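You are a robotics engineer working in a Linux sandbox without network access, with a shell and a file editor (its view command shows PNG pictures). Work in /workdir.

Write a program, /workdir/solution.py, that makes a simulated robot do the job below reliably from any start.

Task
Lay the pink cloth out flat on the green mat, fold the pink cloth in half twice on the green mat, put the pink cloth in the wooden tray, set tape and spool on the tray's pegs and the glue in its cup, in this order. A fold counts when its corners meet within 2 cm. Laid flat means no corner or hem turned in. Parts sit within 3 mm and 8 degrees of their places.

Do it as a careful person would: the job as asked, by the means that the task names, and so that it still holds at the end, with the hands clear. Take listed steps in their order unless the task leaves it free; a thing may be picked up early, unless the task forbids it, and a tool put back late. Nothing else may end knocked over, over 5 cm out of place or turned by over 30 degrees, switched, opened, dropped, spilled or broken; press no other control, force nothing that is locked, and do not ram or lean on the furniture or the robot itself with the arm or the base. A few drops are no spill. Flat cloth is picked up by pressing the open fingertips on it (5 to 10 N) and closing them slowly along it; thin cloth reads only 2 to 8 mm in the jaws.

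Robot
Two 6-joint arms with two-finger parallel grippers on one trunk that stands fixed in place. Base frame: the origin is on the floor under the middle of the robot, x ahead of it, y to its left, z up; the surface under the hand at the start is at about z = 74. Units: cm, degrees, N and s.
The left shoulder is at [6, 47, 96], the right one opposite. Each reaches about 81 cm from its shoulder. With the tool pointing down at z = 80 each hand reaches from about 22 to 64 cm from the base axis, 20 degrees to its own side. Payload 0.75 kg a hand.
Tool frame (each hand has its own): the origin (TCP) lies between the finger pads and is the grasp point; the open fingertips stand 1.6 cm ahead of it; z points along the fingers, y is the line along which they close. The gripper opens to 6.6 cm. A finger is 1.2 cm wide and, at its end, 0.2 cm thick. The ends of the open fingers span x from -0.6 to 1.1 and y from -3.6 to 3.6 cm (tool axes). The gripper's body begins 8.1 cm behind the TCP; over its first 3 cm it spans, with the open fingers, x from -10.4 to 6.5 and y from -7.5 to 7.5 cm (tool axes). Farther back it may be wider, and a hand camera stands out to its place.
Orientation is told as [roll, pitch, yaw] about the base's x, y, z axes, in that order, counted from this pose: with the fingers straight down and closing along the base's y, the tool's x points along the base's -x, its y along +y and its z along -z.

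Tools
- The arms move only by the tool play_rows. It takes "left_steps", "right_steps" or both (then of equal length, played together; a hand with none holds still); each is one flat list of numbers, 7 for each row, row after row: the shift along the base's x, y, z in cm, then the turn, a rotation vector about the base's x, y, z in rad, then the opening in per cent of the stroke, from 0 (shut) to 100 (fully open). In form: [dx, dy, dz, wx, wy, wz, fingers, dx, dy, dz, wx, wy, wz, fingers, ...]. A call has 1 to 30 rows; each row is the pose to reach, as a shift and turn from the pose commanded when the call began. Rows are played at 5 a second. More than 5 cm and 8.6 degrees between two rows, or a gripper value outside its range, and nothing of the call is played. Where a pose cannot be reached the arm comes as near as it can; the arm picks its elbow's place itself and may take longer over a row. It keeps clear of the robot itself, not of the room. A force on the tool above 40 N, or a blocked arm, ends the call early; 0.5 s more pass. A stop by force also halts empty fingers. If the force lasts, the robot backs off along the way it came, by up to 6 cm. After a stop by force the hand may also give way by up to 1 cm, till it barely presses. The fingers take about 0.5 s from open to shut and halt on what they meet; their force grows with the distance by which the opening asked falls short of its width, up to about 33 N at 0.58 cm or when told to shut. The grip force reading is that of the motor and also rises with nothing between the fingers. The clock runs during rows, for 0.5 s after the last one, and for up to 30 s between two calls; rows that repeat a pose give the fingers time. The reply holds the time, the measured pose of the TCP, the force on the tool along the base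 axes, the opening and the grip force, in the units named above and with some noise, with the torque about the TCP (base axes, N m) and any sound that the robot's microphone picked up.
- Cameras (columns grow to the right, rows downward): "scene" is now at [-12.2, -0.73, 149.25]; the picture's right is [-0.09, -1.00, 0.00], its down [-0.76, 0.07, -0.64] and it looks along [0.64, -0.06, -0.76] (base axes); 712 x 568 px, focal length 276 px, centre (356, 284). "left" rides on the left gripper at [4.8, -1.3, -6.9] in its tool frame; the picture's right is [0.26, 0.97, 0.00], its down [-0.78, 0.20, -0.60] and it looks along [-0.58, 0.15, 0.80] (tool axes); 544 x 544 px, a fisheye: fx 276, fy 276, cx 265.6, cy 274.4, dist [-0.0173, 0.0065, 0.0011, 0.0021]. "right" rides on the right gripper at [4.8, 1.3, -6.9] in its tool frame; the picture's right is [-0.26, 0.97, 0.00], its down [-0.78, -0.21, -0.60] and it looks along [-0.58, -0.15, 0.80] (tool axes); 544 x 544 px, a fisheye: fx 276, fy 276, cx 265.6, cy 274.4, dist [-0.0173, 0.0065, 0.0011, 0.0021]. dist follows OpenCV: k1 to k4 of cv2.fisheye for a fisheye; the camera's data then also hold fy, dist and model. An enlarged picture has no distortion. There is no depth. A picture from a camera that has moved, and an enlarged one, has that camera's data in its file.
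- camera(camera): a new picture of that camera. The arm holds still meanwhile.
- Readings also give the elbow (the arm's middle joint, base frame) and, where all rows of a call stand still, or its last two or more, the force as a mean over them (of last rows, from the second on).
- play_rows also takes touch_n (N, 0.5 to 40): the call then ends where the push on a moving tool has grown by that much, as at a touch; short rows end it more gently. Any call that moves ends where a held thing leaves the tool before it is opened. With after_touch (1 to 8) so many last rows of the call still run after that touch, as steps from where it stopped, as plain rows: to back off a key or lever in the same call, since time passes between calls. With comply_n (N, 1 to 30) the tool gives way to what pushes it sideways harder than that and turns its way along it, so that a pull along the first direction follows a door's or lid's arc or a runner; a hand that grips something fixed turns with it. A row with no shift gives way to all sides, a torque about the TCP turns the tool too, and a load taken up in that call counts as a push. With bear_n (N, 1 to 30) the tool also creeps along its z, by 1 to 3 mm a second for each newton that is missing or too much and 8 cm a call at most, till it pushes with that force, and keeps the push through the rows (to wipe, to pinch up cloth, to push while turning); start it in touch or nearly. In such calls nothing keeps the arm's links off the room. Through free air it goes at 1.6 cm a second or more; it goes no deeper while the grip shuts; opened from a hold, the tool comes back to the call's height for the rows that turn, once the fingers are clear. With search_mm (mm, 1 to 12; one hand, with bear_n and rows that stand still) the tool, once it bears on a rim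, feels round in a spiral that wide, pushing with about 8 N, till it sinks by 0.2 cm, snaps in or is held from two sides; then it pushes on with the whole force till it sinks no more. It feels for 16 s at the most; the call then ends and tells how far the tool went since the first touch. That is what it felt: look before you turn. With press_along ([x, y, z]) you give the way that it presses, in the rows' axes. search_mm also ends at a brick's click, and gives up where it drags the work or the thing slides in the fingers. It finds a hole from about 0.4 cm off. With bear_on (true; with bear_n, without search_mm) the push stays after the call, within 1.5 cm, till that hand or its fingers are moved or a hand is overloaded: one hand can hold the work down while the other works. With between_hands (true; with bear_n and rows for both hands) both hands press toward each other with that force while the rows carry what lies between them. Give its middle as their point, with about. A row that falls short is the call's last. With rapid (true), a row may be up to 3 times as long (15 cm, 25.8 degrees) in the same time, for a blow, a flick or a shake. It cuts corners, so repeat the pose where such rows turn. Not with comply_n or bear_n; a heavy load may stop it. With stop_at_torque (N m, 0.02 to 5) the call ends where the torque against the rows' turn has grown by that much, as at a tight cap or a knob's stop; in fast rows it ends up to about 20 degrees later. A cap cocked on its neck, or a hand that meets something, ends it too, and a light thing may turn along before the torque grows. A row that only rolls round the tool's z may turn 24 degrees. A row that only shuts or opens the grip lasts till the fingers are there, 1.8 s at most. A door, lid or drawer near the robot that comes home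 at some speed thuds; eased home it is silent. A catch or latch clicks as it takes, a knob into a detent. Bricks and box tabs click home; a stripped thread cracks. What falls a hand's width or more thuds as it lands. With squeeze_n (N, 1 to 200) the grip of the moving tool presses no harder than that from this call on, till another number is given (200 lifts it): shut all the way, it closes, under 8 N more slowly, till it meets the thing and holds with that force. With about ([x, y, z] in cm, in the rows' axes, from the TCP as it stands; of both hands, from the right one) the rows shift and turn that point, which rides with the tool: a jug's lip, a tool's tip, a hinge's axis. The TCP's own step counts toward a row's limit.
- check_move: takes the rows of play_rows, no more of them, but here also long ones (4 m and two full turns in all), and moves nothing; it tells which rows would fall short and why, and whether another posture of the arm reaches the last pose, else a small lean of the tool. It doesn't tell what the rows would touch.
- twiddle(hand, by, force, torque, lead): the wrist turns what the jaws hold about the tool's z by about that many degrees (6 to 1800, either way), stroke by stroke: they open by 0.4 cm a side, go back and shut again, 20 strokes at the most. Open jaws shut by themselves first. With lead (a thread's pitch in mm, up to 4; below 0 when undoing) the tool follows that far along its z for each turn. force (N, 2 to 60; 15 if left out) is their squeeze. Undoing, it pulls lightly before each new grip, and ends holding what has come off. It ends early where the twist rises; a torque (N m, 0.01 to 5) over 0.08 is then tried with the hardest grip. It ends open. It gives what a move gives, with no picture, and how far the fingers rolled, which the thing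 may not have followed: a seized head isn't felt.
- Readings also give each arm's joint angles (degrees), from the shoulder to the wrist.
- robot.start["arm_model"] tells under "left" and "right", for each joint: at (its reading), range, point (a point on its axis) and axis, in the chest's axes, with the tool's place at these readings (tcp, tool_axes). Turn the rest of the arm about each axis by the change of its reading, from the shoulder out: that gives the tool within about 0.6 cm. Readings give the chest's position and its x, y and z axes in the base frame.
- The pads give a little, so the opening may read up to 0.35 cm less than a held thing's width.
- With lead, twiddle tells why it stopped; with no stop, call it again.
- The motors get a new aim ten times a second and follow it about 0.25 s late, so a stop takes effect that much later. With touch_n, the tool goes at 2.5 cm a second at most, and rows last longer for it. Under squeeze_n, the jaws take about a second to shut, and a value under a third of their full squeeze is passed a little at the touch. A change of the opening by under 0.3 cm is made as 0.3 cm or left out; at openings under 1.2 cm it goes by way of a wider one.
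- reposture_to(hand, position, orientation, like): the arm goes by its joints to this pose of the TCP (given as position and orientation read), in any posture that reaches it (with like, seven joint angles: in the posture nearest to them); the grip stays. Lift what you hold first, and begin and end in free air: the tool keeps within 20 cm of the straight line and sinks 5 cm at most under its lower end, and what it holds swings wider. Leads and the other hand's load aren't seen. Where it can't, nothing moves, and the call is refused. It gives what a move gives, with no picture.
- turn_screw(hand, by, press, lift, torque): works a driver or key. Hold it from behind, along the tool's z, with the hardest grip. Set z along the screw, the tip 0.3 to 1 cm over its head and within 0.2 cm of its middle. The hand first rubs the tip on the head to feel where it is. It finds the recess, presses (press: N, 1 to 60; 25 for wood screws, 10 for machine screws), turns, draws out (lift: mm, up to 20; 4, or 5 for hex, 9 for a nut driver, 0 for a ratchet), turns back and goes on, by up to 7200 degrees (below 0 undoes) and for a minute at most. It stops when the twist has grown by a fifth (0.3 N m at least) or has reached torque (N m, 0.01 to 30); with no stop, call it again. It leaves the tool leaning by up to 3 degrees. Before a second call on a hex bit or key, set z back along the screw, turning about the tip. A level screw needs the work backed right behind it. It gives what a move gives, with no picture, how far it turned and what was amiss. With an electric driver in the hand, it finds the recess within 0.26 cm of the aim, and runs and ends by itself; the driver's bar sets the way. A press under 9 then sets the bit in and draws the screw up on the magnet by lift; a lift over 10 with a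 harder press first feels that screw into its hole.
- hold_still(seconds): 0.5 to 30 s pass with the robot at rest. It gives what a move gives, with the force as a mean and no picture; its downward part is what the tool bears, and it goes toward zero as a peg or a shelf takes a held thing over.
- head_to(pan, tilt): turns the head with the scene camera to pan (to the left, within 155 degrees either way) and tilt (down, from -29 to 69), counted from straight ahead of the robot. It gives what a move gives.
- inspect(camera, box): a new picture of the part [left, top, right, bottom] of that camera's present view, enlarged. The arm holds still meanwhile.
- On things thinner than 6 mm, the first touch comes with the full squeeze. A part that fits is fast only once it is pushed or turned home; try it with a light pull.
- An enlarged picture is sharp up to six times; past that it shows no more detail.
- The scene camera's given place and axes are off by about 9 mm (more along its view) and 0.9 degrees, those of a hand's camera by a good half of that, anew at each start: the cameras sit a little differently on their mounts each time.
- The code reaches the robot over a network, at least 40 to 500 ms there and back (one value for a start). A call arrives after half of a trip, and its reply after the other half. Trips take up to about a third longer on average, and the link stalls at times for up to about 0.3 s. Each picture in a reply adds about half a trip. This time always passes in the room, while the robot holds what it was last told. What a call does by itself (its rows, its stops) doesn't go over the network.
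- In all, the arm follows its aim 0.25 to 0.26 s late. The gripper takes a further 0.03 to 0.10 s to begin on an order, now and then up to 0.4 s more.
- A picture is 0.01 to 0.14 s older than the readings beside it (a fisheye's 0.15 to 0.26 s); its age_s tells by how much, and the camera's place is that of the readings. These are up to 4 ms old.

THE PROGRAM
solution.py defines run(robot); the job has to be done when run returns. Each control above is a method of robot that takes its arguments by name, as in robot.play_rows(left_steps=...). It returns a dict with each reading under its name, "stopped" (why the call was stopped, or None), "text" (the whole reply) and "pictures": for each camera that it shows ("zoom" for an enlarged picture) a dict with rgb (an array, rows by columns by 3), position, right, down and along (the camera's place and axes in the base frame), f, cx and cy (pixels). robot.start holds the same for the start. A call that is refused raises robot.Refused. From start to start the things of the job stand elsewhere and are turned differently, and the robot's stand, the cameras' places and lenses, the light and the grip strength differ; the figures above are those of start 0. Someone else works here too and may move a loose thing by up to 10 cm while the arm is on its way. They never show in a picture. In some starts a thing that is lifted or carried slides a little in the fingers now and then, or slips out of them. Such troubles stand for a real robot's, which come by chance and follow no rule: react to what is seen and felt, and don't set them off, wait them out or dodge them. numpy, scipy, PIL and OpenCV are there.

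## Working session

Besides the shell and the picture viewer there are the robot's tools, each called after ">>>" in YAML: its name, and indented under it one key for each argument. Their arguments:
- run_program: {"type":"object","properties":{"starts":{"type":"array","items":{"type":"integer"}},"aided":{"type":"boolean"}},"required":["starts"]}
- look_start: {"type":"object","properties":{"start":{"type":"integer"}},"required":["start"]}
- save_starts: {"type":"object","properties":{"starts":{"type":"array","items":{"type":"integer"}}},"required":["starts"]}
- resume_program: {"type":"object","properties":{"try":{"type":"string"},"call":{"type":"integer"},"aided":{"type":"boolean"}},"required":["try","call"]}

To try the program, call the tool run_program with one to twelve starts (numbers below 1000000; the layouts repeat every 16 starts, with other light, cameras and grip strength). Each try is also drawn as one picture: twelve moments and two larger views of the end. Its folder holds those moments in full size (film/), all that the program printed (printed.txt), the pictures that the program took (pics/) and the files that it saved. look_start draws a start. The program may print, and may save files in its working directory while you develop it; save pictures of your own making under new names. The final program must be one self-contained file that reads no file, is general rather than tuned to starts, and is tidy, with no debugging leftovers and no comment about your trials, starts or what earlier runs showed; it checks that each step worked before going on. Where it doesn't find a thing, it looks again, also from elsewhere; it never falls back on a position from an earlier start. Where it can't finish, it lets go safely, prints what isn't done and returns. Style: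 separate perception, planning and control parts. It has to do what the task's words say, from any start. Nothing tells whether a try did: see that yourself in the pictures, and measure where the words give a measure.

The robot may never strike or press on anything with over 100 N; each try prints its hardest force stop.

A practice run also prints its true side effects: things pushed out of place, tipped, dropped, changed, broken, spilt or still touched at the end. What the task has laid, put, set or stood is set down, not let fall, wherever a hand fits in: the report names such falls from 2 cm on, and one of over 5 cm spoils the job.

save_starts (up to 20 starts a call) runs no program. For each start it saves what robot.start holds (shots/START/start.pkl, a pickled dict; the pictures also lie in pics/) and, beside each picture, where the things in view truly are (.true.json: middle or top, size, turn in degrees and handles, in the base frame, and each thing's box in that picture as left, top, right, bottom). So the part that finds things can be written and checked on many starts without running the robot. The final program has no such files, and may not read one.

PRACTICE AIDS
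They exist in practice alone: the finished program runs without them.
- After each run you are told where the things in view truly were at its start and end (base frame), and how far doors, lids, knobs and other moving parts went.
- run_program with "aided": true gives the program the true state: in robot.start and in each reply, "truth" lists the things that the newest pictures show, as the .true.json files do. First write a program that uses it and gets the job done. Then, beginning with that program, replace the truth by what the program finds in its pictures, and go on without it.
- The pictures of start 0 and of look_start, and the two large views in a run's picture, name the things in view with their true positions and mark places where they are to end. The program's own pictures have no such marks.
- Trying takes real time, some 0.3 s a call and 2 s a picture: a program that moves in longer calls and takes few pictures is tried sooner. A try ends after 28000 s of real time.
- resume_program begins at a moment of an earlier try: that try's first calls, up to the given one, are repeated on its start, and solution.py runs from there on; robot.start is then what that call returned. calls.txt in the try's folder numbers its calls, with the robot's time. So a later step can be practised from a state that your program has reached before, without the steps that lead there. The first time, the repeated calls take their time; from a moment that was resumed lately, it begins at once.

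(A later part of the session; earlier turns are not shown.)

```bash
cd /workdir && ls && ls src dev runs && wc -l src/*.py && cat src/10_base.py
```

```text
__pycache__
dev
old
pics
runs
shots
solution.py
src
start0
dev:
a1.py
a2.py
a3.py
a4.py
a5.py
a6.py
b1.py
build.sh
cam.py
e1.py
e2.py
e3.py
e4.py
grid.py
harness.py
hooks.py
lib0.py
load.py
m1.py
mock.py
mont.py
r1.py
r2.py

runs:
002_start0
003_start0
003_start1
003_start2
003_start4
004_start3
004_start5
004_start8
005_start3
005_start5
006_start0
006_start1
006_start2
006_start3
006_start4
006_start5
007_start3
008_start0
008_start1
008_start2
008_start3
008_start4
008_start5
008_start6
008_start7

src:
10_base.py
20_cloth_vision.py
40_arm.py
50_plan.py
60_control.py
70_spread.py
  287 src/10_base.py
  119 src/20_cloth_vision.py
  150 src/40_arm.py
   93 src/50_plan.py
  247 src/60_control.py
  222 src/70_spread.py
 1118 total
"""Spread, fold and stow a cloth, then set tape, spool and glue on the tray's fittings.

Parts: geometry, perception, arm model, planning, control, and the steps of the job.
Units are cm, degrees and N in the base frame; joint angles are in radians.
"""
import copy
import itertools
import math
from typing import NamedTuple

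import cv2
import numpy as np
from scipy.optimize import least_squares
from scipy.spatial.transform import Rotation

SIDES = ("left", "right")
OTHER = {"left": "right", "right": "left"}
SIGN = {"left": 1.0, "right": -1.0}
UP = np.array([0.0, 0.0, 1.0])

TABLE_Z = 74.0
MAT_Z = 74.2
MAT_HALF = 23.0                  # the mat's lines are 2 cm apart and end 2 cm inside its edge
CLOTH = 35.0                     # the side of the square cloth
STROKE = 6.6
TIP_AHEAD = 1.6                  # from the TCP to the fingertips
TIP_CORNER_X = 0.93              # tool x of the fingertip corner that the hand camera sees
TIPS = np.array([0.35, 0.0, TIP_AHEAD])
TOOL_DOWN = np.diag([-1.0, 1.0, -1.0])


class Trouble(Exception):
    """A step did not go as planned and has to be looked at again."""


# ======================================================================== geometry

def norm(v):
    return float(np.linalg.norm(v))


def unit(v):
    return np.asarray(v, float) / max(norm(v), 1e-9)


def wrap(angle, period=360.0):
    return (angle + period / 2) % period - period / 2


def bearing(v):
    return math.degrees(math.atan2(v[1], v[0]))


def toward(angle):
    return np.array([math.cos(math.radians(angle)), math.sin(math.radians(angle))])


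def cross2(a, b):
    return a[..., 0] * b[..., 1] - a[..., 1] * b[..., 0]


def at(xy, z):
    return np.array([xy[0], xy[1], z], float)


def turn(axes, angles):
    return Rotation.from_euler(axes, angles, degrees=True).as_matrix()


def turn_by(vector):
    return Rotation.from_rotvec(vector).as_matrix()


def turn_vector(matrix):
    return Rotation.from_matrix(matrix).as_rotvec()


class Frame(NamedTuple):
    """A place and heading on the table."""
    origin: np.ndarray
    yaw: float

    def to_base(self, local):
        return np.asarray(local, float) @ turn("z", self.yaw)[:2, :2].T + self.origin

    def to_local(self, xy):
        return (np.asarray(xy, float)[..., :2] - self.origin) @ turn("z", self.yaw)[:2, :2]


class View:
    """A picture with its camera's lens and pose."""

    def __init__(self, picture):
        self.rgb = np.ascontiguousarray(picture["rgb"])
        self.p = np.array(picture["position"], float)
        axes = np.array([picture["right"], picture["down"], picture["along"]], float).T
        self.R = Rotation.from_matrix(axes).as_matrix()
        self.f = float(picture["f"])
        self.centre = np.array([picture["cx"], picture["cy"]], float) - 0.5
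        fisheye = picture.get("model") == "fisheye"
        self.lens = [*np.asarray(picture["dist"], float)[::-1], 1.0] if fisheye else None

    def posed(self, p, R):
        view = copy.copy(self)
        view.p, view.R = p, R
        return view

    def rays(self, pixels):
        m = (np.asarray(pixels, float) - self.centre) / self.f
        radius = np.maximum(np.linalg.norm(m, axis=-1, keepdims=True), 1e-9)
        angle = np.arctan(radius)
        if self.lens is not None:
            for _ in range(8):
                angle = radius / np.polyval(self.lens, angle * angle)
        return np.concatenate([m / radius * np.sin(angle), np.cos(angle)], -1) @ self.R.T

    def on_level(self, pixels, z):
        rays = self.rays(pixels)
        return (self.p + rays * ((z - self.p[2]) / np.minimum(rays[..., 2:], -1e-3)))[..., :2]

    def pixels(self, points):
        q = (np.asarray(points, float) - self.p) @ self.R
        if self.lens is None:
            return q[..., :2] / np.maximum(q[..., 2:], 1e-3) * self.f + self.centre
        radius = np.maximum(np.linalg.norm(q[..., :2], axis=-1, keepdims=True), 1e-9)
        angle = np.arctan2(radius, q[..., 2:])
        return q[..., :2] / radius * angle * np.polyval(self.lens, angle * angle) * self.f + self.centre

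    def sample(self, image, points):
        uv = self.pixels(points).astype(np.float32)
        return cv2.remap(image, uv[..., 0], uv[..., 1], cv2.INTER_LINEAR)


class TopView:
    """A square of one level, redrawn from above: far is up and left is left."""

    def __init__(self, view, centre, half, z, cell=0.1):
        self.corner, self.cell = np.asarray(centre[:2], float) + half, cell
        steps = np.arange(int(2 * half / cell)) * cell
        x, y = np.meshgrid(self.corner[0] - steps, self.corner[1] - steps, indexing="ij")
        self.points = np.stack([x, y, np.full_like(x, z)], -1)
        self.rgb = view.sample(view.rgb, self.points)

    def to_base(self, pixels):
        return self.corner - np.asarray(pixels, float)[..., ::-1] * self.cell

    def to_pixels(self, xy):
        return ((self.corner - np.asarray(xy, float)[..., :2]) / self.cell)[..., ::-1]


# ======================================================================== perception: mat and fingers

def colour_mask(rgb, hues, saturation, value, blur=1.0):
    """Pixels with a hue (0 to 180, may wrap round) in this range and enough colour and light."""
    h, s, v = cv2.split(cv2.cvtColor(cv2.GaussianBlur(rgb, (0, 0), blur), cv2.COLOR_RGB2HSV))
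    within = (h.astype(int) - hues[0]) % 180 <= (hues[1] - hues[0]) % 180
    return (within & (s >= saturation) & (v >= value)).astype(np.uint8)


def disc(size):
    return cv2.getStructuringElement(cv2.MORPH_ELLIPSE, (size, size))


def largest_contour(mask):
    contours, _ = cv2.findContours(mask, cv2.RETR_EXTERNAL, cv2.CHAIN_APPROX_NONE)
    return max(contours, key=cv2.contourArea) if contours else None


def mat_mask(rgb):
    return cv2.morphologyEx(colour_mask(rgb, (66, 95), 45, 35, 1.5), cv2.MORPH_CLOSE, disc(5))


def line_points(rgb):
    """Points on the mat's bright lines, with the lines' directions, in pixels."""
    light = np.log(cv2.GaussianBlur(rgb[..., :2].astype(np.float32).sum(2), (0, 0), 1.3) + 8)
    gx, gy = (cv2.Sobel(light, cv2.CV_32F, *order) / 8 for order in ((1, 0), (0, 1)))
    xx, xy, yy = (cv2.Sobel(light, cv2.CV_32F, *order) / 4 for order in ((2, 0), (1, 1), (0, 2)))
    spread = np.hypot((xx - yy) / 2, xy)
    across, along = (xx + yy) / 2 - spread, (xx + yy) / 2 + spread
    angle = 0.5 * np.arctan2(-2 * xy, yy - xx)
    offset = -(gx * np.cos(angle) + gy * np.sin(angle)) / np.minimum(across, -1e-6)
    crest = (across < -0.008) & (np.abs(along) < -0.25 * across) & (np.abs(offset) < 0.55)
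    v, u = np.nonzero(crest & (cv2.erode(mat_mask(rgb), disc(11)) > 0))
    keep = slice(None, None, max(1, len(u) // 2000))
    v, u = v[keep], u[keep]
    normal = np.c_[np.cos(angle[v, u]), np.sin(angle[v, u])]
    return np.c_[u, v] + normal * offset[v, u][:, None], normal[:, ::-1] * [1, -1]


def fit_grid(view, yaw, rough):
    """Camera pose from the mat's lines.

    Returns the camera's axes in the mat's frame, its place over the mat's middle modulo the
    2 cm pitch, and its height; None if too few lines fit. With rough, the given axes may be
    several degrees off.
    """
    pixels, tangents = line_points(view.rgb)
    to_mat = turn("z", -yaw)
    rays = view.rays(pixels) @ to_mat.T
    planes = np.cross(rays, view.rays(pixels + tangents) @ to_mat.T)
    steep = rays[:, 2] < -0.4
    rays, planes = rays[steep], planes[steep] / np.linalg.norm(planes[steep], axis=1, keepdims=True)
    if len(rays) < 150:
        return None

    def slant(w):
        turned = planes @ turn_by(w).T
        return turned[:, :2][np.arange(len(turned)), np.abs(turned[:, :2]).argmin(1)]

    w = np.zeros(3)
    for scale in (0.1, 0.03) if rough else ():
        w = least_squares(lambda w: np.r_[slant(w), 0.3 * w], w, loss="cauchy", f_scale=scale).x
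    straight = np.abs(slant(w)) < 0.12
    axis = np.abs((planes @ turn_by(w).T)[straight, :2]).argmax(1)
    rays = rays[straight]
    if min(axis.sum(), (1 - axis).sum()) < 50:
        return None
    weight = rays[:, 2] ** 2

    def slopes(w):
        turned = rays @ turn_by(w).T
        return turned[np.arange(len(rays)), axis] / -turned[:, 2]

    def misses(x):
        return wrap(x[5] * slopes(x[:3]) + x[3:5][axis] + 1.0, 2.0) * weight

    height = view.p[2] - MAT_Z
    heights = height + np.arange(-1.0, 1.0, 0.015) * (2.5 + 0.03 * height)
    waves = np.exp(1j * np.pi * heights[:, None] * slopes(w)) * weight
    sums = np.stack([waves[:, axis == k].sum(1) for k in (0, 1)], 1)
    best = np.abs(sums).sum(1).argmax()
    x = np.r_[w, 1.0 - np.angle(sums[best]) / np.pi, heights[best]]
    for scale in (0.2, 0.05):
        x = least_squares(misses, x, loss="cauchy", f_scale=scale).x
    if np.mean(np.abs(misses(x)) / weight < 0.15) < 0.8:
        return None
    return turn_by(x[:3]) @ to_mat @ view.R, x[3:5], x[5]


def find_mat(view):
    """The mat's frame, from its far and side edges: the robot may hide the near one."""
    top = TopView(view, (50.0, 0.0), 60.0, MAT_Z, 0.15)
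    contour = largest_contour(cv2.morphologyEx(mat_mask(top.rgb), cv2.MORPH_OPEN, disc(15)))
    if contour is None or cv2.contourArea(contour) * top.cell ** 2 < 1.5 * MAT_HALF ** 2:
        return None
    edge = top.to_base(contour[:, 0]).astype(np.float32)
    box = cv2.boxPoints(cv2.minAreaRect(edge))
    axes = Frame(np.zeros(2), wrap(bearing(box[1] - box[0]), 90.0))
    local = axes.to_local(edge)
    middle = [local[:, 0].max() - MAT_HALF, (local[:, 1].max() + local[:, 1].min()) / 2]
    return Frame(axes.to_base(middle), axes.yaw)


def locate_on_mat(view, mat):
    """The view with the camera pose that the mat's lines and edges give, or None."""
    fit = fit_grid(view, mat.yaw, rough=True)
    if fit is None:
        return None
    R, phase, height = fit
    guess = mat.to_local(view.p)
    guess = guess + wrap(phase - guess, 2.0)
    pixels = np.mgrid[4:view.rgb.shape[1]:4, 4:view.rgb.shape[0]:4].reshape(2, -1).T
    green = mat_mask(view.rgb)[pixels[:, 1], pixels[:, 0]] > 0
    lit = green | (view.rgb[pixels[:, 1], pixels[:, 0]].max(1) > 45)
    ground = view.posed(at(guess, height), R).on_level(pixels[lit], 0.0)
    shifts = np.array(list(itertools.product((-4.0, -2.0, 0.0, 2.0, 4.0), repeat=2)))
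    wrong = [np.sum((np.abs(ground + s).max(1) < MAT_HALF) != green[lit]) + 3 * s @ s for s in shifts]
    place = mat.to_base(guess + shifts[np.argmin(wrong)])
    return view.posed(at(place, MAT_Z + height), turn("z", mat.yaw) @ R)


def find_fingertips(view):
    """Pixels of the two open fingertips' corners; the view is posed in the tool frame."""
    light = np.log(cv2.GaussianBlur(view.rgb[..., 1], (0, 0), 0.8).astype(np.float32) + 12)
    light = np.clip((light - 2.4) * 80, 0, 255).astype(np.uint8)
    tips = []
    for sign in (-1, 1):
        corner = np.array([TIP_CORNER_X, sign * STROKE / 2, TIP_AHEAD])
        start = view.pixels(corner).round().astype(int) - 55
        window = light[start[1]:start[1] + 110, start[0]:start[0] + 110]
        _, dark = cv2.threshold(window, 0, 1, cv2.THRESH_BINARY_INV + cv2.THRESH_OTSU)
        edge = largest_contour(dark)[:, 0] + start
        outward = unit(view.pixels(corner + [0.1, -0.05 * sign, 0.05]) - view.pixels(corner))
        reach = edge @ outward
        tips.append(edge[reach > reach.max() - 1.0].mean(0) + 1.5 * outward)
    return np.array(tips)
```

```bash
cd /workdir && cat src/20_cloth_vision.py src/40_arm.py
```

```text
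# ======================================================================== perception: cloth

CLOTH_Z = MAT_Z + 0.3


class Corner(NamedTuple):
    xy: np.ndarray
    inward: np.ndarray
    angle: float


def cloth_mask(rgb):
    return cv2.morphologyEx(colour_mask(rgb, (156, 3), 45, 70), cv2.MORPH_OPEN, disc(3))


class Outline:
    """The cloth's silhouette on the table, as evenly spaced points, counter-clockwise."""
    PITCH = 0.2

    def __init__(self, points):
        if cv2.contourArea(points.astype(np.float32), oriented=True) < 0:
            points = points[::-1]
        loop = np.vstack([points, points[:1]])
        run = np.r_[0.0, np.cumsum(np.linalg.norm(np.diff(loop, axis=0), axis=1))]
        steps = np.arange(0.0, run[-1], self.PITCH)
        self.points = np.c_[np.interp(steps, run, loop[:, 0]), np.interp(steps, run, loop[:, 1])]
        self.area = cv2.contourArea(self.points.astype(np.float32))
        self.middle = cv2.minAreaRect(self.points.astype(np.float32))[0] * np.ones(2)

    def depth(self, xy):
        """How far inside the outline a point lies; below zero outside."""
        return cv2.pointPolygonTest(self.points.astype(np.float32), (float(xy[0]), float(xy[1])), True)

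    def legs(self, length):
        k = int(length / self.PITCH)
        return np.roll(self.points, -k, 0) - self.points, np.roll(self.points, k, 0) - self.points

    def angles(self, length):
        ahead, behind = self.legs(length)
        return np.degrees(np.arctan2(cross2(ahead, behind), (ahead * behind).sum(1))) % 360.0

    def corner_at(self, index):
        ahead = self.legs(3.5)[0][index]
        angle = self.angles(3.5)[index]
        return Corner(self.points[index], toward(bearing(ahead) + angle / 2), angle)

    def corners(self, widest=135.0):
        angles = (self.angles(1.2) + self.angles(2.6)) / 2
        least = np.min([np.roll(angles, k) for k in range(-10, 11)], 0)
        return [self.corner_at(i) for i in np.nonzero((angles == least) & (angles < widest))[0]]

    def farthest(self, score):
        """The corner at the point with the highest score."""
        return self.corner_at(int(np.argmax(score(self.points))))


def trace(top, mask):
    contour = largest_contour(mask)
    if contour is None or cv2.contourArea(contour) * top.cell ** 2 < 40.0:
        return None
    return Outline(top.to_base(cv2.approxPolyDP(contour, 1.0, True)[:, 0]))


def find_cloth(view, centre, half):
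    top = TopView(view, centre, half, CLOTH_Z)
    return trace(top, cloth_mask(top.rgb))


def refine_cloth(outline, view, sees):
    """The outline, redrawn from a closer view at those points that this view sees."""
    top = TopView(view, outline.middle, 36.0, CLOTH_Z)
    known = cv2.fillPoly(np.zeros(top.rgb.shape[:2], np.uint8), [top.to_pixels(outline.points).round().astype(int)], 1)
    return trace(top, cv2.morphologyEx(np.where(sees(top.points), cloth_mask(top.rgb), known), cv2.MORPH_OPEN, disc(3)))


class Hem(NamedTuple):
    """Two corners that look like the ends of one hem; the cloth lies to the left of the way between them."""
    first: Corner
    second: Corner
    doubt: float


def find_hems(outline):
    hems = []
    for first, second in itertools.permutations(outline.corners(), 2):
        chord = second.xy - first.xy
        outside = cross2(outline.points - first.xy, unit(chord)).max()
        slants = (wrap(bearing(first.inward) - bearing(chord) - 45.0),
                  wrap(bearing(second.inward) - bearing(chord) - 135.0))
        inside = -outline.depth(first.xy + chord / 2)
        if CLOTH - 7.0 < norm(chord) < CLOTH + 2.0 and max(outside, inside) < 4.5 and max(np.abs(slants)) < 45.0:
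            doubt = (abs(norm(chord) - CLOTH) + outside + max(inside, 0.0) + sum(np.abs(slants)) / 15.0
                     + (abs(first.angle - 90.0) + abs(second.angle - 90.0)) / 15.0)
            hems.append(Hem(first, second, doubt))
    return sorted(hems, key=lambda hem: hem.doubt)


class Sheet:
    """An outline taken as a rectangle that lies square to the mat."""
    DIAGONALS = np.array([[1, 1], [-1, 1], [-1, -1], [1, -1]])

    def __init__(self, outline, mat):
        self.outline = outline
        local = mat.to_local(outline.points)
        ends = [int(np.argmax(local @ way)) for way in self.DIAGONALS]
        self.corners = [outline.corner_at(i) for i in ends]      # far left, near left, near right, far right
        points = outline.points[ends]
        chords = np.roll(points, -1, 0) - points
        self.sides = np.linalg.norm(chords, axis=1)
        self.diagonals = np.linalg.norm(points[:2] - points[2:], axis=1)
        hems = np.split(np.roll(outline.points, -ends[0], 0), (np.array(ends[1:]) - ends[0]) % len(local))
        self.dents = np.array([cross2(unit(c), h - p).max(initial=0.0) for c, h, p in zip(chords, hems, points)])
        self.margin = MAT_HALF - np.abs(local).max()
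        self.cover = outline.area / CLOTH ** 2

    def is_flat(self):
        return (self.cover > 0.94 and self.sides.min() > CLOTH - 2.0 and self.dents.max() < 1.8
                and self.diagonals.min() > CLOTH * math.sqrt(2) - 2.2 and self.margin > 0.0)

# ======================================================================== arm model

class Place(NamedTuple):
    """Where a hand is to be: its fingertips, the heading of its front, and the fingers' tilt toward it."""
    p: np.ndarray
    heading: float
    tilt: float = 0.0

    def moved(self, shift):
        return self._replace(p=self.p + shift)

    def at_height(self, z):
        return self._replace(p=at(self.p, z))


class Arm:
    """Kinematics of one arm, and the errors of its readings as learnt from views of the mat."""

    # Joint zeros (6), give under gravity (3), base shift (3), camera shift (3) and turn (3).
    USUAL = np.r_[np.radians([0, 1.0, -1.2, 0, 0, 0, -0.6, 1.9, 0.0]), np.zeros(9)]
    SPREAD = np.r_[np.radians([1.5, 1, 1, 4, 3, 4, 0.3, 0.4, 0.3]), 1.5, 1.5, 0.3, 0.7, 0.7, 0.9,
                   np.radians([0.4, 0.4, 0.4])]
    FRICTION = np.radians([0.22, 0.68, 0.52, 0.3, 0.42, 0.28])
    WRIST_REACH = 58.3
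    MOST_SPIN = 145.0

    def __init__(self, side, start):
        model = start["arm_model"][side]
        points = np.array(model["point"], float)
        self.shoulder = np.array(start["chest position"], float) + points[1]
        self.upper, self.fore = norm(points[3] - points[1]), norm(points[5] - points[3])
        self.hand = norm(np.array(model["tcp"]) - points[5])
        self.side = side
        p, R = self.read_pose(start)
        camera = View(start["pictures"][side])
        self.mount_p, self.mount_R = R.T @ (camera.p - p), R.T @ camera.R
        self.errors = self.USUAL.copy()
        self.sightings, self.tip_rays = [], []

    def read_pose(self, reply):
        return (np.array(reply[self.side + "_position"], float),
                turn("xyz", reply[self.side + "_orientation"]) @ TOOL_DOWN)

    def forward(self, q):
        q = np.asarray(q, float)
        waist, upper, fore = q[..., 0], q[..., 1], q[..., 1] + q[..., 2]
        R = (Rotation.from_euler("ZY", np.stack([waist, fore], -1))
             * Rotation.from_euler("ZYZ", q[..., 3:])).as_matrix()
        out = self.upper * np.sin(upper) + self.fore * np.sin(fore)
        rise = self.upper * np.cos(upper) + self.fore * np.cos(fore)
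        wrist = self.shoulder + np.stack([out * np.cos(waist), out * np.sin(waist), rise], -1)
        return wrist + self.hand * R[..., 2], R

    def inverse(self, p, R):
        wrist = p - self.hand * R[:, 2] - self.shoulder
        a, b = self.upper, self.fore
        d = min(norm(wrist), a + b - 0.3)
        waist = math.atan2(wrist[1], wrist[0])
        upper = math.atan2(norm(wrist[:2]), wrist[2]) - math.acos((a * a + d * d - b * b) / (2 * a * d))
        elbow = math.pi - math.acos((a * a + b * b - d * d) / (2 * a * b))
        forearm = Rotation.from_euler("ZY", [waist, upper + elbow])
        return np.r_[waist, upper, elbow, (forearm.inv() * Rotation.from_matrix(R)).as_euler("ZYZ")]

    def deviation(self, q, errors):
        """True minus read joint angles."""
        fore = q[..., 1] + q[..., 2]
        hand = 8.0 * np.sin(fore + q[..., 4])
        elbow = self.fore * np.sin(fore) + hand
        shoulder = self.upper * np.sin(q[..., 1]) + elbow
        zero = np.zeros_like(hand)
        give = np.stack([zero, errors[6] * shoulder, errors[7] * elbow, zero, errors[8] * hand, zero], -1)
        return errors[:6] + give / 50.0

    def true_pose(self, q, errors=None):
        errors = self.errors if errors is None else errors
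        p, R = self.forward(q + self.deviation(q, errors))
        return p + errors[9:12], R

    def camera_pose(self, q, errors):
        p, R = self.true_pose(q, errors)
        return p + R @ (self.mount_p + errors[12:15]), R @ turn_by(errors[15:]) @ self.mount_R

    def joints_for(self, place):
        """The joint readings at which the hand truly is at this place."""
        R = self.rotation(place)
        q = self.inverse(place.p - R @ TIPS - self.errors[9:12], R)
        return q - self.deviation(q, self.errors)

    def joints_at(self, view):
        R = view.R @ self.mount_R.T
        return self.inverse(view.p - R @ self.mount_p, R)

    def corrected(self, view):
        return view.posed(*self.camera_pose(self.joints_at(view), self.errors))

    def learn_fingertips(self, view):
        in_tool = view.posed(self.mount_p, self.mount_R)
        self.tip_rays.append(in_tool.rays(find_fingertips(in_tool)))

    def learn(self, view, located):
        """Take in one picture whose true camera pose is known, and fit the errors anew."""
        self.sightings.append((self.joints_at(view), located.p, located.R))
        q, places, axes = (np.array(column) for column in zip(*self.sightings))
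        tips = np.array([[TIP_CORNER_X, sign * STROKE / 2, TIP_AHEAD] for sign in (-1, 1)])
        rays = np.median(self.tip_rays, 0) if self.tip_rays else np.zeros((2, 3))

        def misfit(x):
            errors = self.USUAL + x * self.SPREAD
            p, R = self.camera_pose(q, errors)
            tip_miss = np.cross(rays @ turn_by(errors[15:]).T, tips - self.mount_p - errors[12:15])
            return np.r_[(p - places).ravel() / 0.06, turn_vector(R @ axes.transpose(0, 2, 1)).ravel() / 0.002,
                         tip_miss.ravel() / 0.03, x]

        start = (self.errors - self.USUAL) / self.SPREAD
        self.errors = self.USUAL + least_squares(misfit, start, loss="soft_l1", f_scale=3.0).x * self.SPREAD

    def azimuth(self, p):
        return bearing(np.asarray(p[:2]) - self.shoulder[:2])

    def spin(self, p, heading):
        return wrap(heading - self.azimuth(p))

    def allowed(self, place):
        """The place with the nearest heading that the wrist's last joint can take."""
        spin = np.clip(self.spin(place.p, place.heading), -self.MOST_SPIN, self.MOST_SPIN)
        return place._replace(heading=self.azimuth(place.p) + spin)

    def overreach(self, p, fingers):
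        """How far the wrist would be beyond its reach with the fingers pointing this way."""
        wrist = p - (self.hand + TIP_AHEAD) * fingers - self.errors[9:12]
        return np.linalg.norm(wrist - self.shoulder, axis=-1) - self.WRIST_REACH

    def rotation(self, place):
        """The tool's axes at a place, leaning outward by as much as the reach demands."""
        R = turn("ZY", [place.heading, -place.tilt]) @ TOOL_DOWN
        if self.overreach(place.p, R[:, 2]) <= 0:
            return R
        axis = at(toward(self.azimuth(place.p) - 90.0), 0.0)
        leans = turn_by(np.radians(np.arange(0.0, 85.0, 0.5))[:, None] * axis) @ R
        beyond = np.maximum(self.overreach(place.p, leans[:, :, 2]), 0.0)
        return leans[beyond.argmin()]

    def level_tilt(self, p, heading):
        """The least tilt that reaches p with both fingertips equally high, or None."""
        for tilt in sorted(range(-34, 45, 2), key=abs):
            if self.overreach(p, turn("ZY", [heading, -tilt]) @ -UP) <= -0.2:
                return float(tilt)
        return None
```

```bash
cd /workdir && cat src/50_plan.py src/60_control.py
```

```text
# ======================================================================== planning

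PINCH_WIDTH = 6.0
ALONG_HEMS = (0, 20, -20, 45, -45, 180, 135, -135, 90, -90)
ACROSS_EDGE = (90, -90, 70, -70, 110, -110)


class Pinch(NamedTuple):
    """Fingertips pressed on the cloth round a point; swing is the heading less the cloth's direction."""
    place: Place
    middle: np.ndarray
    width: float
    swing: float

    def contacts(self):
        across = toward(self.place.heading + 90.0) * self.width / 2
        return np.array([self.middle + across, self.middle - across])


def pinch_at(arm, middle, heading, swing=0.0, width=PINCH_WIDTH):
    """The pinch whose fingertips' lowest edge is at this point, or None if it is out of reach."""
    tilt = arm.level_tilt(at(middle, MAT_Z + 3.0), heading)
    if tilt is None or abs(arm.spin(middle, heading)) > Arm.MOST_SPIN:
        return None
    edge = turn("ZY", [heading, -tilt]) @ TOOL_DOWN @ [0.55 * np.clip(tilt / 6.0, -1.0, 1.0), 0.0, 0.0]
    return Pinch(Place(at(middle, MAT_Z) - edge, heading, tilt), middle, width, swing)


def plan_pinch(arm, corner, swings=ALONG_HEMS):
    """The best pinch next to a corner, or None.

    The fingers close across the corner's bisector with both tips on the cloth, or along it
    with the outer tip just off the cloth.
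    """
    half_angle = math.radians(np.clip(corner.angle, 70.0, 140.0) / 2)
    options = []
    for rank, swing in enumerate(swings):
        across = abs(math.cos(math.radians(swing))) * PINCH_WIDTH / 2
        along = abs(math.sin(math.radians(swing))) * PINCH_WIDTH / 2
        inset = -0.7 if swings is ACROSS_EDGE else across / math.tan(half_angle) + 0.7 / math.sin(half_angle)
        pinch = pinch_at(arm, corner.xy + corner.inward * (along + inset), bearing(corner.inward) + swing, swing)
        if pinch:
            options.append((6.0 * rank + abs(pinch.place.tilt), rank, pinch))
    return min(options)[2] if options else None


def heap_corners(outline, arm):
    """Corners of a heap that this arm can pinch; sharp ones that stand out come first."""
    corners = [c for c in outline.corners(150.0) if plan_pinch(arm, c)]
    return sorted(corners, key=lambda c: abs(c.angle - 80.0) + 0.4 * abs(arm.spin(c.xy, bearing(c.inward)))
                  - 5.0 * norm(c.xy - outline.middle))


def shoulders(outline, grip):
    """Where the folds that run from a held corner meet the far hems: one point each side of the trail."""
    points = outline.points - grip
    length = np.linalg.norm(points, axis=1)
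    aside = cross2(unit(points[length.argmax()]), points)
    usable = (length > 23.0) & (length < CLOTH + 1.0)
    ends = [int(np.argmax(np.where(usable, sign * aside + 0.12 * length, -99.0))) for sign in (1, -1)]
    return [outline.corner_at(i) for i in sorted(ends, key=lambda i: -abs(aside[i]))]


def trailing_corners(outline, grip, other):
    """Corners of a cloth laid down from two hands; those next to the first hand's corner come first."""
    along = unit(other - grip)
    depth = np.abs(cross2(along, outline.points - grip))

    def rank(corner):
        offset = corner.xy - grip
        return (-abs(cross2(along, offset)) + 0.35 * (offset @ along) + max(corner.angle - 100.0, 0.0) / 15.0
                + 2.0 * max(norm(offset) - CLOTH - 1.0, 0.0))

    corners = [c for c in outline.corners(155.0) if norm(c.xy - grip) > 21.0
               and abs(cross2(along, c.xy - grip)) > 0.6 * depth.max()]
    return sorted(corners, key=rank)


def share_hem(hem, arms):
    """Which hand takes which end of a hem, and the bearing of the cloth from it; None if out of reach."""
    way = bearing(hem.second.xy - hem.first.xy)
    ends = dict(zip(SIDES, (hem.first, hem.second) if way < 0 else (hem.second, hem.first)))
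    if abs(abs(way) - 90.0) > 60.0 or not all(plan_pinch(arms[side], end) for side, end in ends.items()):
        return None
    return ends, (0.0 if way < 0 else 180.0)


def spread_middle(mat):
    """Where on the mat the open cloth is best within both arms' reach."""
    room = MAT_HALF - CLOTH / 2 - 2.0
    return mat.to_base(np.clip(mat.to_local([42.5, 0.0]), -room, room))

# ======================================================================== control

class Rig:
    """Moves the hands in true coordinates and takes calibrated pictures."""

    def __init__(self, robot):
        self.robot, self.reply = robot, robot.start
        self.arms = {side: Arm(side, robot.start) for side in SIDES}
        self.lag = {side: np.zeros(6) for side in SIDES}
        self.opening = {side: STROKE for side in SIDES}
        self.empty = {side: 0.0 for side in SIDES}
        self.aim = {}
        for side, arm in self.arms.items():
            p, R = arm.read_pose(robot.start)
            self.aim[side] = Place(p + R @ TIPS, bearing(-R[:, 0]))
        self.scene = self.given_scene = View(robot.start["pictures"]["scene"])
        self.mat = None

    # ---- readings

    def joints(self, side):
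        arm = self.arms[side]
        return arm.inverse(*arm.read_pose(self.reply))

    def pose(self, side):
        return self.arms[side].true_pose(self.joints(side))

    def place(self, side):
        return self.aim[side]._replace(p=self.tips(side))

    def tips(self, side):
        p, R = self.pose(side)
        return p + R @ TIPS

    def width(self, side):
        return self.reply[side + "_width"]

    # ---- pictures

    def scene_view(self, points):
        """An enlarged picture of the scene camera that shows these points."""
        pixels = self.scene.pixels(points)
        size = np.array(self.scene.rgb.shape[1::-1])
        box = np.r_[np.clip(pixels.min(0), 0, size - 20), np.clip(pixels.max(0), 20, size)]
        reply = self.robot.inspect(camera="scene", box=[int(v) for v in box])
        return View(reply["pictures"]["zoom"]).posed(self.scene.p, self.scene.R)

    def table_view(self, centre, half, height=5.0):
        half = np.broadcast_to(half, 2)
        return self.scene_view([at(centre[:2] + half * [i, j], z) for i in (-1, 1) for j in (-1, 1)
                                for z in (TABLE_Z, TABLE_Z + height)])

    def hand_view(self, side, learn=False):
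        """A hand camera's picture; with learn, the mat in it also refines the arm's model."""
        arm = self.arms[side]
        view = View(self.robot.camera(camera=side)["pictures"][side])
        if learn:
            guess = arm.corrected(view)
            located = locate_on_mat(guess, self.mat)
            if located and (len(arm.sightings) < 3 or norm(located.p - guess.p) < 1.0):
                if len(arm.tip_rays) < 5 and self.width(side) > STROKE - 0.1:
                    arm.learn_fingertips(view)
                arm.learn(view, located)
        return arm.corrected(view)

    # ---- motion

    def _leg(self, starts, ends, speed):
        """Joint readings for the rows of one straight leg, the same number for each hand."""
        spins = {s: [self.arms[s].spin(e.p, e.heading) for e in (starts[s], ends[s])] for s in ends}
        size = max(max(norm(ends[s].p - starts[s].p), abs(spins[s][1] - spins[s][0]) / 3,
                       abs(ends[s].tilt - starts[s].tilt) / 3) for s in ends)
        shares = np.linspace(0.0, 1.0, 2 + int(size / 1.5))
        tracks, effort = {}, np.full(len(shares) - 1, 1e-6)
        for side, end in ends.items():
            arm, start, track = self.arms[side], starts[side], []
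            for u in shares:
                p = start.p + u * (end.p - start.p)
                heading = arm.azimuth(p) + np.interp(u, (0, 1), spins[side])
                track.append(arm.joints_for(Place(p, heading, start.tilt + u * (end.tilt - start.tilt))))
            tracks[side] = np.unwrap(track, axis=0)
            p, R = arm.forward(tracks[side])
            turns = np.linalg.norm(turn_vector(R[1:] @ R[:-1].transpose(0, 2, 1)), axis=1)
            effort = np.max([effort, np.linalg.norm(np.diff(p, axis=0), axis=1) / speed, np.degrees(turns) / 6.8], 0)
        run = np.r_[0.0, np.cumsum(effort)]
        marks = np.linspace(0.0, run[-1], math.ceil(run[-1]) + 1)
        return {s: np.array([np.interp(marks, run, joint) for joint in t.T]).T for s, t in tracks.items()}

    def _commands(self, side, track):
        """Commanded joints for a track, led ahead of it by each joint's friction band."""
        now = self.joints(side)
        fade = np.clip(1.0 - np.arange(len(track)) / min(len(track) - 1, 6), 0.0, 1.0)[:, None]
        track = track + fade * (now - track[0])
        lags, anchor = [self.lag[side]], now.copy()
        for q in track[1:]:
            moves = np.abs(q - anchor) > 0.001
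            lags.append(np.where(moves, np.sign(q - anchor) * Arm.FRICTION, lags[-1]))
            anchor[moves] = q[moves]
        self.lag[side] = lags[-1]
        return track + np.array(lags)

    def follow(self, paths, speed=3.6, settle=0, opening=None, may_stop=False, **options):
        """Moves one or both hands through lists of places; speed is in cm a row."""
        starts, legs = {side: self.place(side) for side in paths}, []
        for ends in zip(*paths.values()):
            ends = dict(zip(paths, ends))
            legs.append(self._leg(starts, ends, speed))
            starts = ends
        poses = {}
        for side in paths:
            track = np.vstack([legs[0][side][:1]] + [leg[side][1:] for leg in legs])
            poses[side] = self._commands(side, track)
            self.aim[side] = starts[side]
            if opening is not None:
                self.opening[side] = opening
        while self._too_long(poses).any():
            gaps = np.nonzero(self._too_long(poses))[0]
            poses = {s: np.insert(q, gaps + 1, (q[gaps] + q[gaps + 1]) / 2, 0) for s, q in poses.items()}
        poses = {s: self.arms[s].forward(np.vstack([q] + [q[-1:]] * settle)) for s, q in poses.items()}
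        count = len(next(iter(poses.values()))[0]) - 1
        bounds = np.linspace(0, count, math.ceil(count / 30) + 1).round().astype(int)
        for first, last in zip(bounds[:-1], bounds[1:]):
            rows = {side: np.c_[p[first + 1:last + 1] - p[first], turn_vector(R[first + 1:last + 1] @ R[first].T),
                                np.full(last - first, self.opening[side])] for side, (p, R) in poses.items()}
            stopped = self.play(rows, **options)
            if stopped:
                for side in paths:
                    self.lag[side] = np.zeros(6)
                    self.aim[side] = self.place(side)._replace(heading=bearing(self.pose(side)[1][:, 1]) - 90.0)
                if may_stop:
                    return stopped
                raise Trouble(stopped)
        return None

    def _too_long(self, commands):
        long = False
        for side, q in commands.items():
            p, R = self.arms[side].forward(q)
            turns = np.linalg.norm(turn_vector(R[1:] @ R[:-1].transpose(0, 2, 1)), axis=1)
            long = long | (np.linalg.norm(np.diff(p, axis=0), axis=1) > 4.9) | (np.degrees(turns) > 8.4)
        return long

    def play(self, rows, **options):
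        """Plays rows whose last column is the opening in cm; returns why it stopped, if it did."""
        scale = [1, 1, 1, 1, 1, 1, 100.0 / STROKE]
        steps = {side + "_steps": [round(float(v), 5) for v in (np.asarray(r) * scale).ravel()]
                 for side, r in rows.items()}
        self.reply = self.robot.play_rows(**steps, **options)
        return self.reply["stopped"]

    def go(self, side, *places, **options):
        return self.follow({side: places}, **options)

    def reach(self, side, place, tolerance, tries=3, speed=2.0):
        """Goes to a place and corrects until the hand is there."""
        for _ in range(tries):
            if norm(self.tips(side) - place.p) < tolerance:
                break
            self.go(side, place, settle=1, speed=speed)

    def fingers(self, sides, *openings, **options):
        """Works the fingers through these openings while the hands stand still."""
        for side in sides:
            self.opening[side] = openings[-1]
        return self.play({side: [[0, 0, 0, 0, 0, 0, w] for w in openings] for side in sides}, **options)

    def rest_place(self, side):
        p = at(self.arms[side].shoulder[:2] + 27.0 * toward(-SIGN[side] * 8.0), 102.0)
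        return Place(p, self.arms[side].azimuth(p))

    def park(self, *sides):
        """Lifts open hands and takes them out of the scene camera's way."""
        raised = {s: self.place(s).at_height(max(self.tips(s)[2], 86.0)) for s in sides}
        self.follow({s: [raised[s], self.rest_place(s)] for s in sides})

    def look_closely(self, spots):
        """Pictures of the hand cameras, each from where it sees its spot clear of the fingers."""
        paths = {}
        for side, spot in spots.items():
            above = spot.moved(self.arms[side].rotation(spot.moved(9.0 * UP)) @ [-3.5, 0.0, -9.5])
            now = self.place(side)
            level = max(above.p[2], TABLE_Z + 12.0)
            paths[side] = [now.at_height(max(now.p[2], level)), above.at_height(level + 1.0), above]
        self.follow(paths, opening=STROKE, settle=2)
        return {side: self.hand_view(side, learn=True) for side in spots}

    def clear_of_fingers(self, side, view, points):
        """Which points a hand's camera sees well, on its own side of the fingertips."""
        p, R = self.pose(side)
        normal = np.cross(R[:, 1], p + R @ [TIP_CORNER_X + 0.4, 0.0, TIP_AHEAD] - view.p)
        rays = points - view.p
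        ahead = rays @ view.R[:, 2] / np.linalg.norm(rays, axis=-1)
        return (rays @ normal * (normal @ R[:, 0]) > 0) & (ahead > math.cos(0.92))

    def press(self, sides, force, *openings):
        """Presses the fingertips on the table, and then works the fingers through these openings."""
        rows = {s: [[0, 0, 0, 0, 0, 0, w] for w in [self.opening[s]] * 12 + list(openings)] for s in sides}
        self.opening.update({s: rows[s][-1][6] for s in sides})
        return self.play(rows, bear_n=force, press_along=[0, 0, -1])

    def pinch(self, pinches, force=6.0):
        """Presses the open fingertips on the cloth and shuts them along it."""
        width = max(pinch.width for pinch in pinches.values())
        above = {side: pinch.place.moved(0.6 * UP) for side, pinch in pinches.items()}
        self.follow({s: [p.moved(4.0 * UP), p] for s, p in above.items()}, opening=width, speed=2.0, settle=1)
        for side, place in above.items():
            self.reach(side, place, 0.4, tries=1)
        self.press(list(pinches), force, width / 2, 0.0)

    def holds(self, side):
        return self.opening[side] == 0.0 and self.width(side) > self.empty[side] + 0.06

    # ---- calibration

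    def calibrate(self):
        """Ties the scene camera and both arms to the mat, whose lines give true poses."""
        self.follow({side: [self.rest_place(side)] for side in SIDES}, opening=0.0, settle=3)
        self.empty = {side: self.width(side) for side in SIDES}
        self.scene = self.given_scene = View(self.robot.camera(camera="scene")["pictures"]["scene"])
        mat = find_mat(self.scene)
        if mat is None:
            raise Trouble("the mat is not in view")
        view = self.table_view(mat.origin, MAT_HALF + 4.0, 0.0)
        mat = find_mat(view) or mat
        fit = fit_grid(view, mat.yaw, rough=False)
        if fit is not None:
            R, phase, height = fit
            view = view.posed(at(view.p, MAT_Z + height), turn("z", mat.yaw) @ R)
            mat = mat._replace(origin=(find_mat(view) or mat).origin)
            mat = mat._replace(origin=mat.to_base(wrap(mat.to_local(view.p) - phase, 2.0)))
            self.scene = self.scene.posed(view.p, view.R)
        self.mat = mat
        near = ((-15, 16, 86, 0), (-14, 17, 82, 55), (6, 17, 83, -10), (-3, 4, 84, -35))
        turns = {"left": (0, 1, 2, 3), "right": (3, 2, 1, 0)}
        for step in range(4):
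            paths = {}
            for side in SIDES:
                x, y, z, spin = near[turns[side][step]]
                p = at(mat.to_base([x, SIGN[side] * y]), z)
                paths[side] = [Place(p, self.arms[side].azimuth(p) + SIGN[side] * spin)]
            self.follow(paths, opening=STROKE, settle=2)
            for side in SIDES:
                self.hand_view(side, learn=True)
        if min(len(arm.sightings) for arm in self.arms.values()) < 2:
            raise Trouble("the hand cameras do not see the mat")
```

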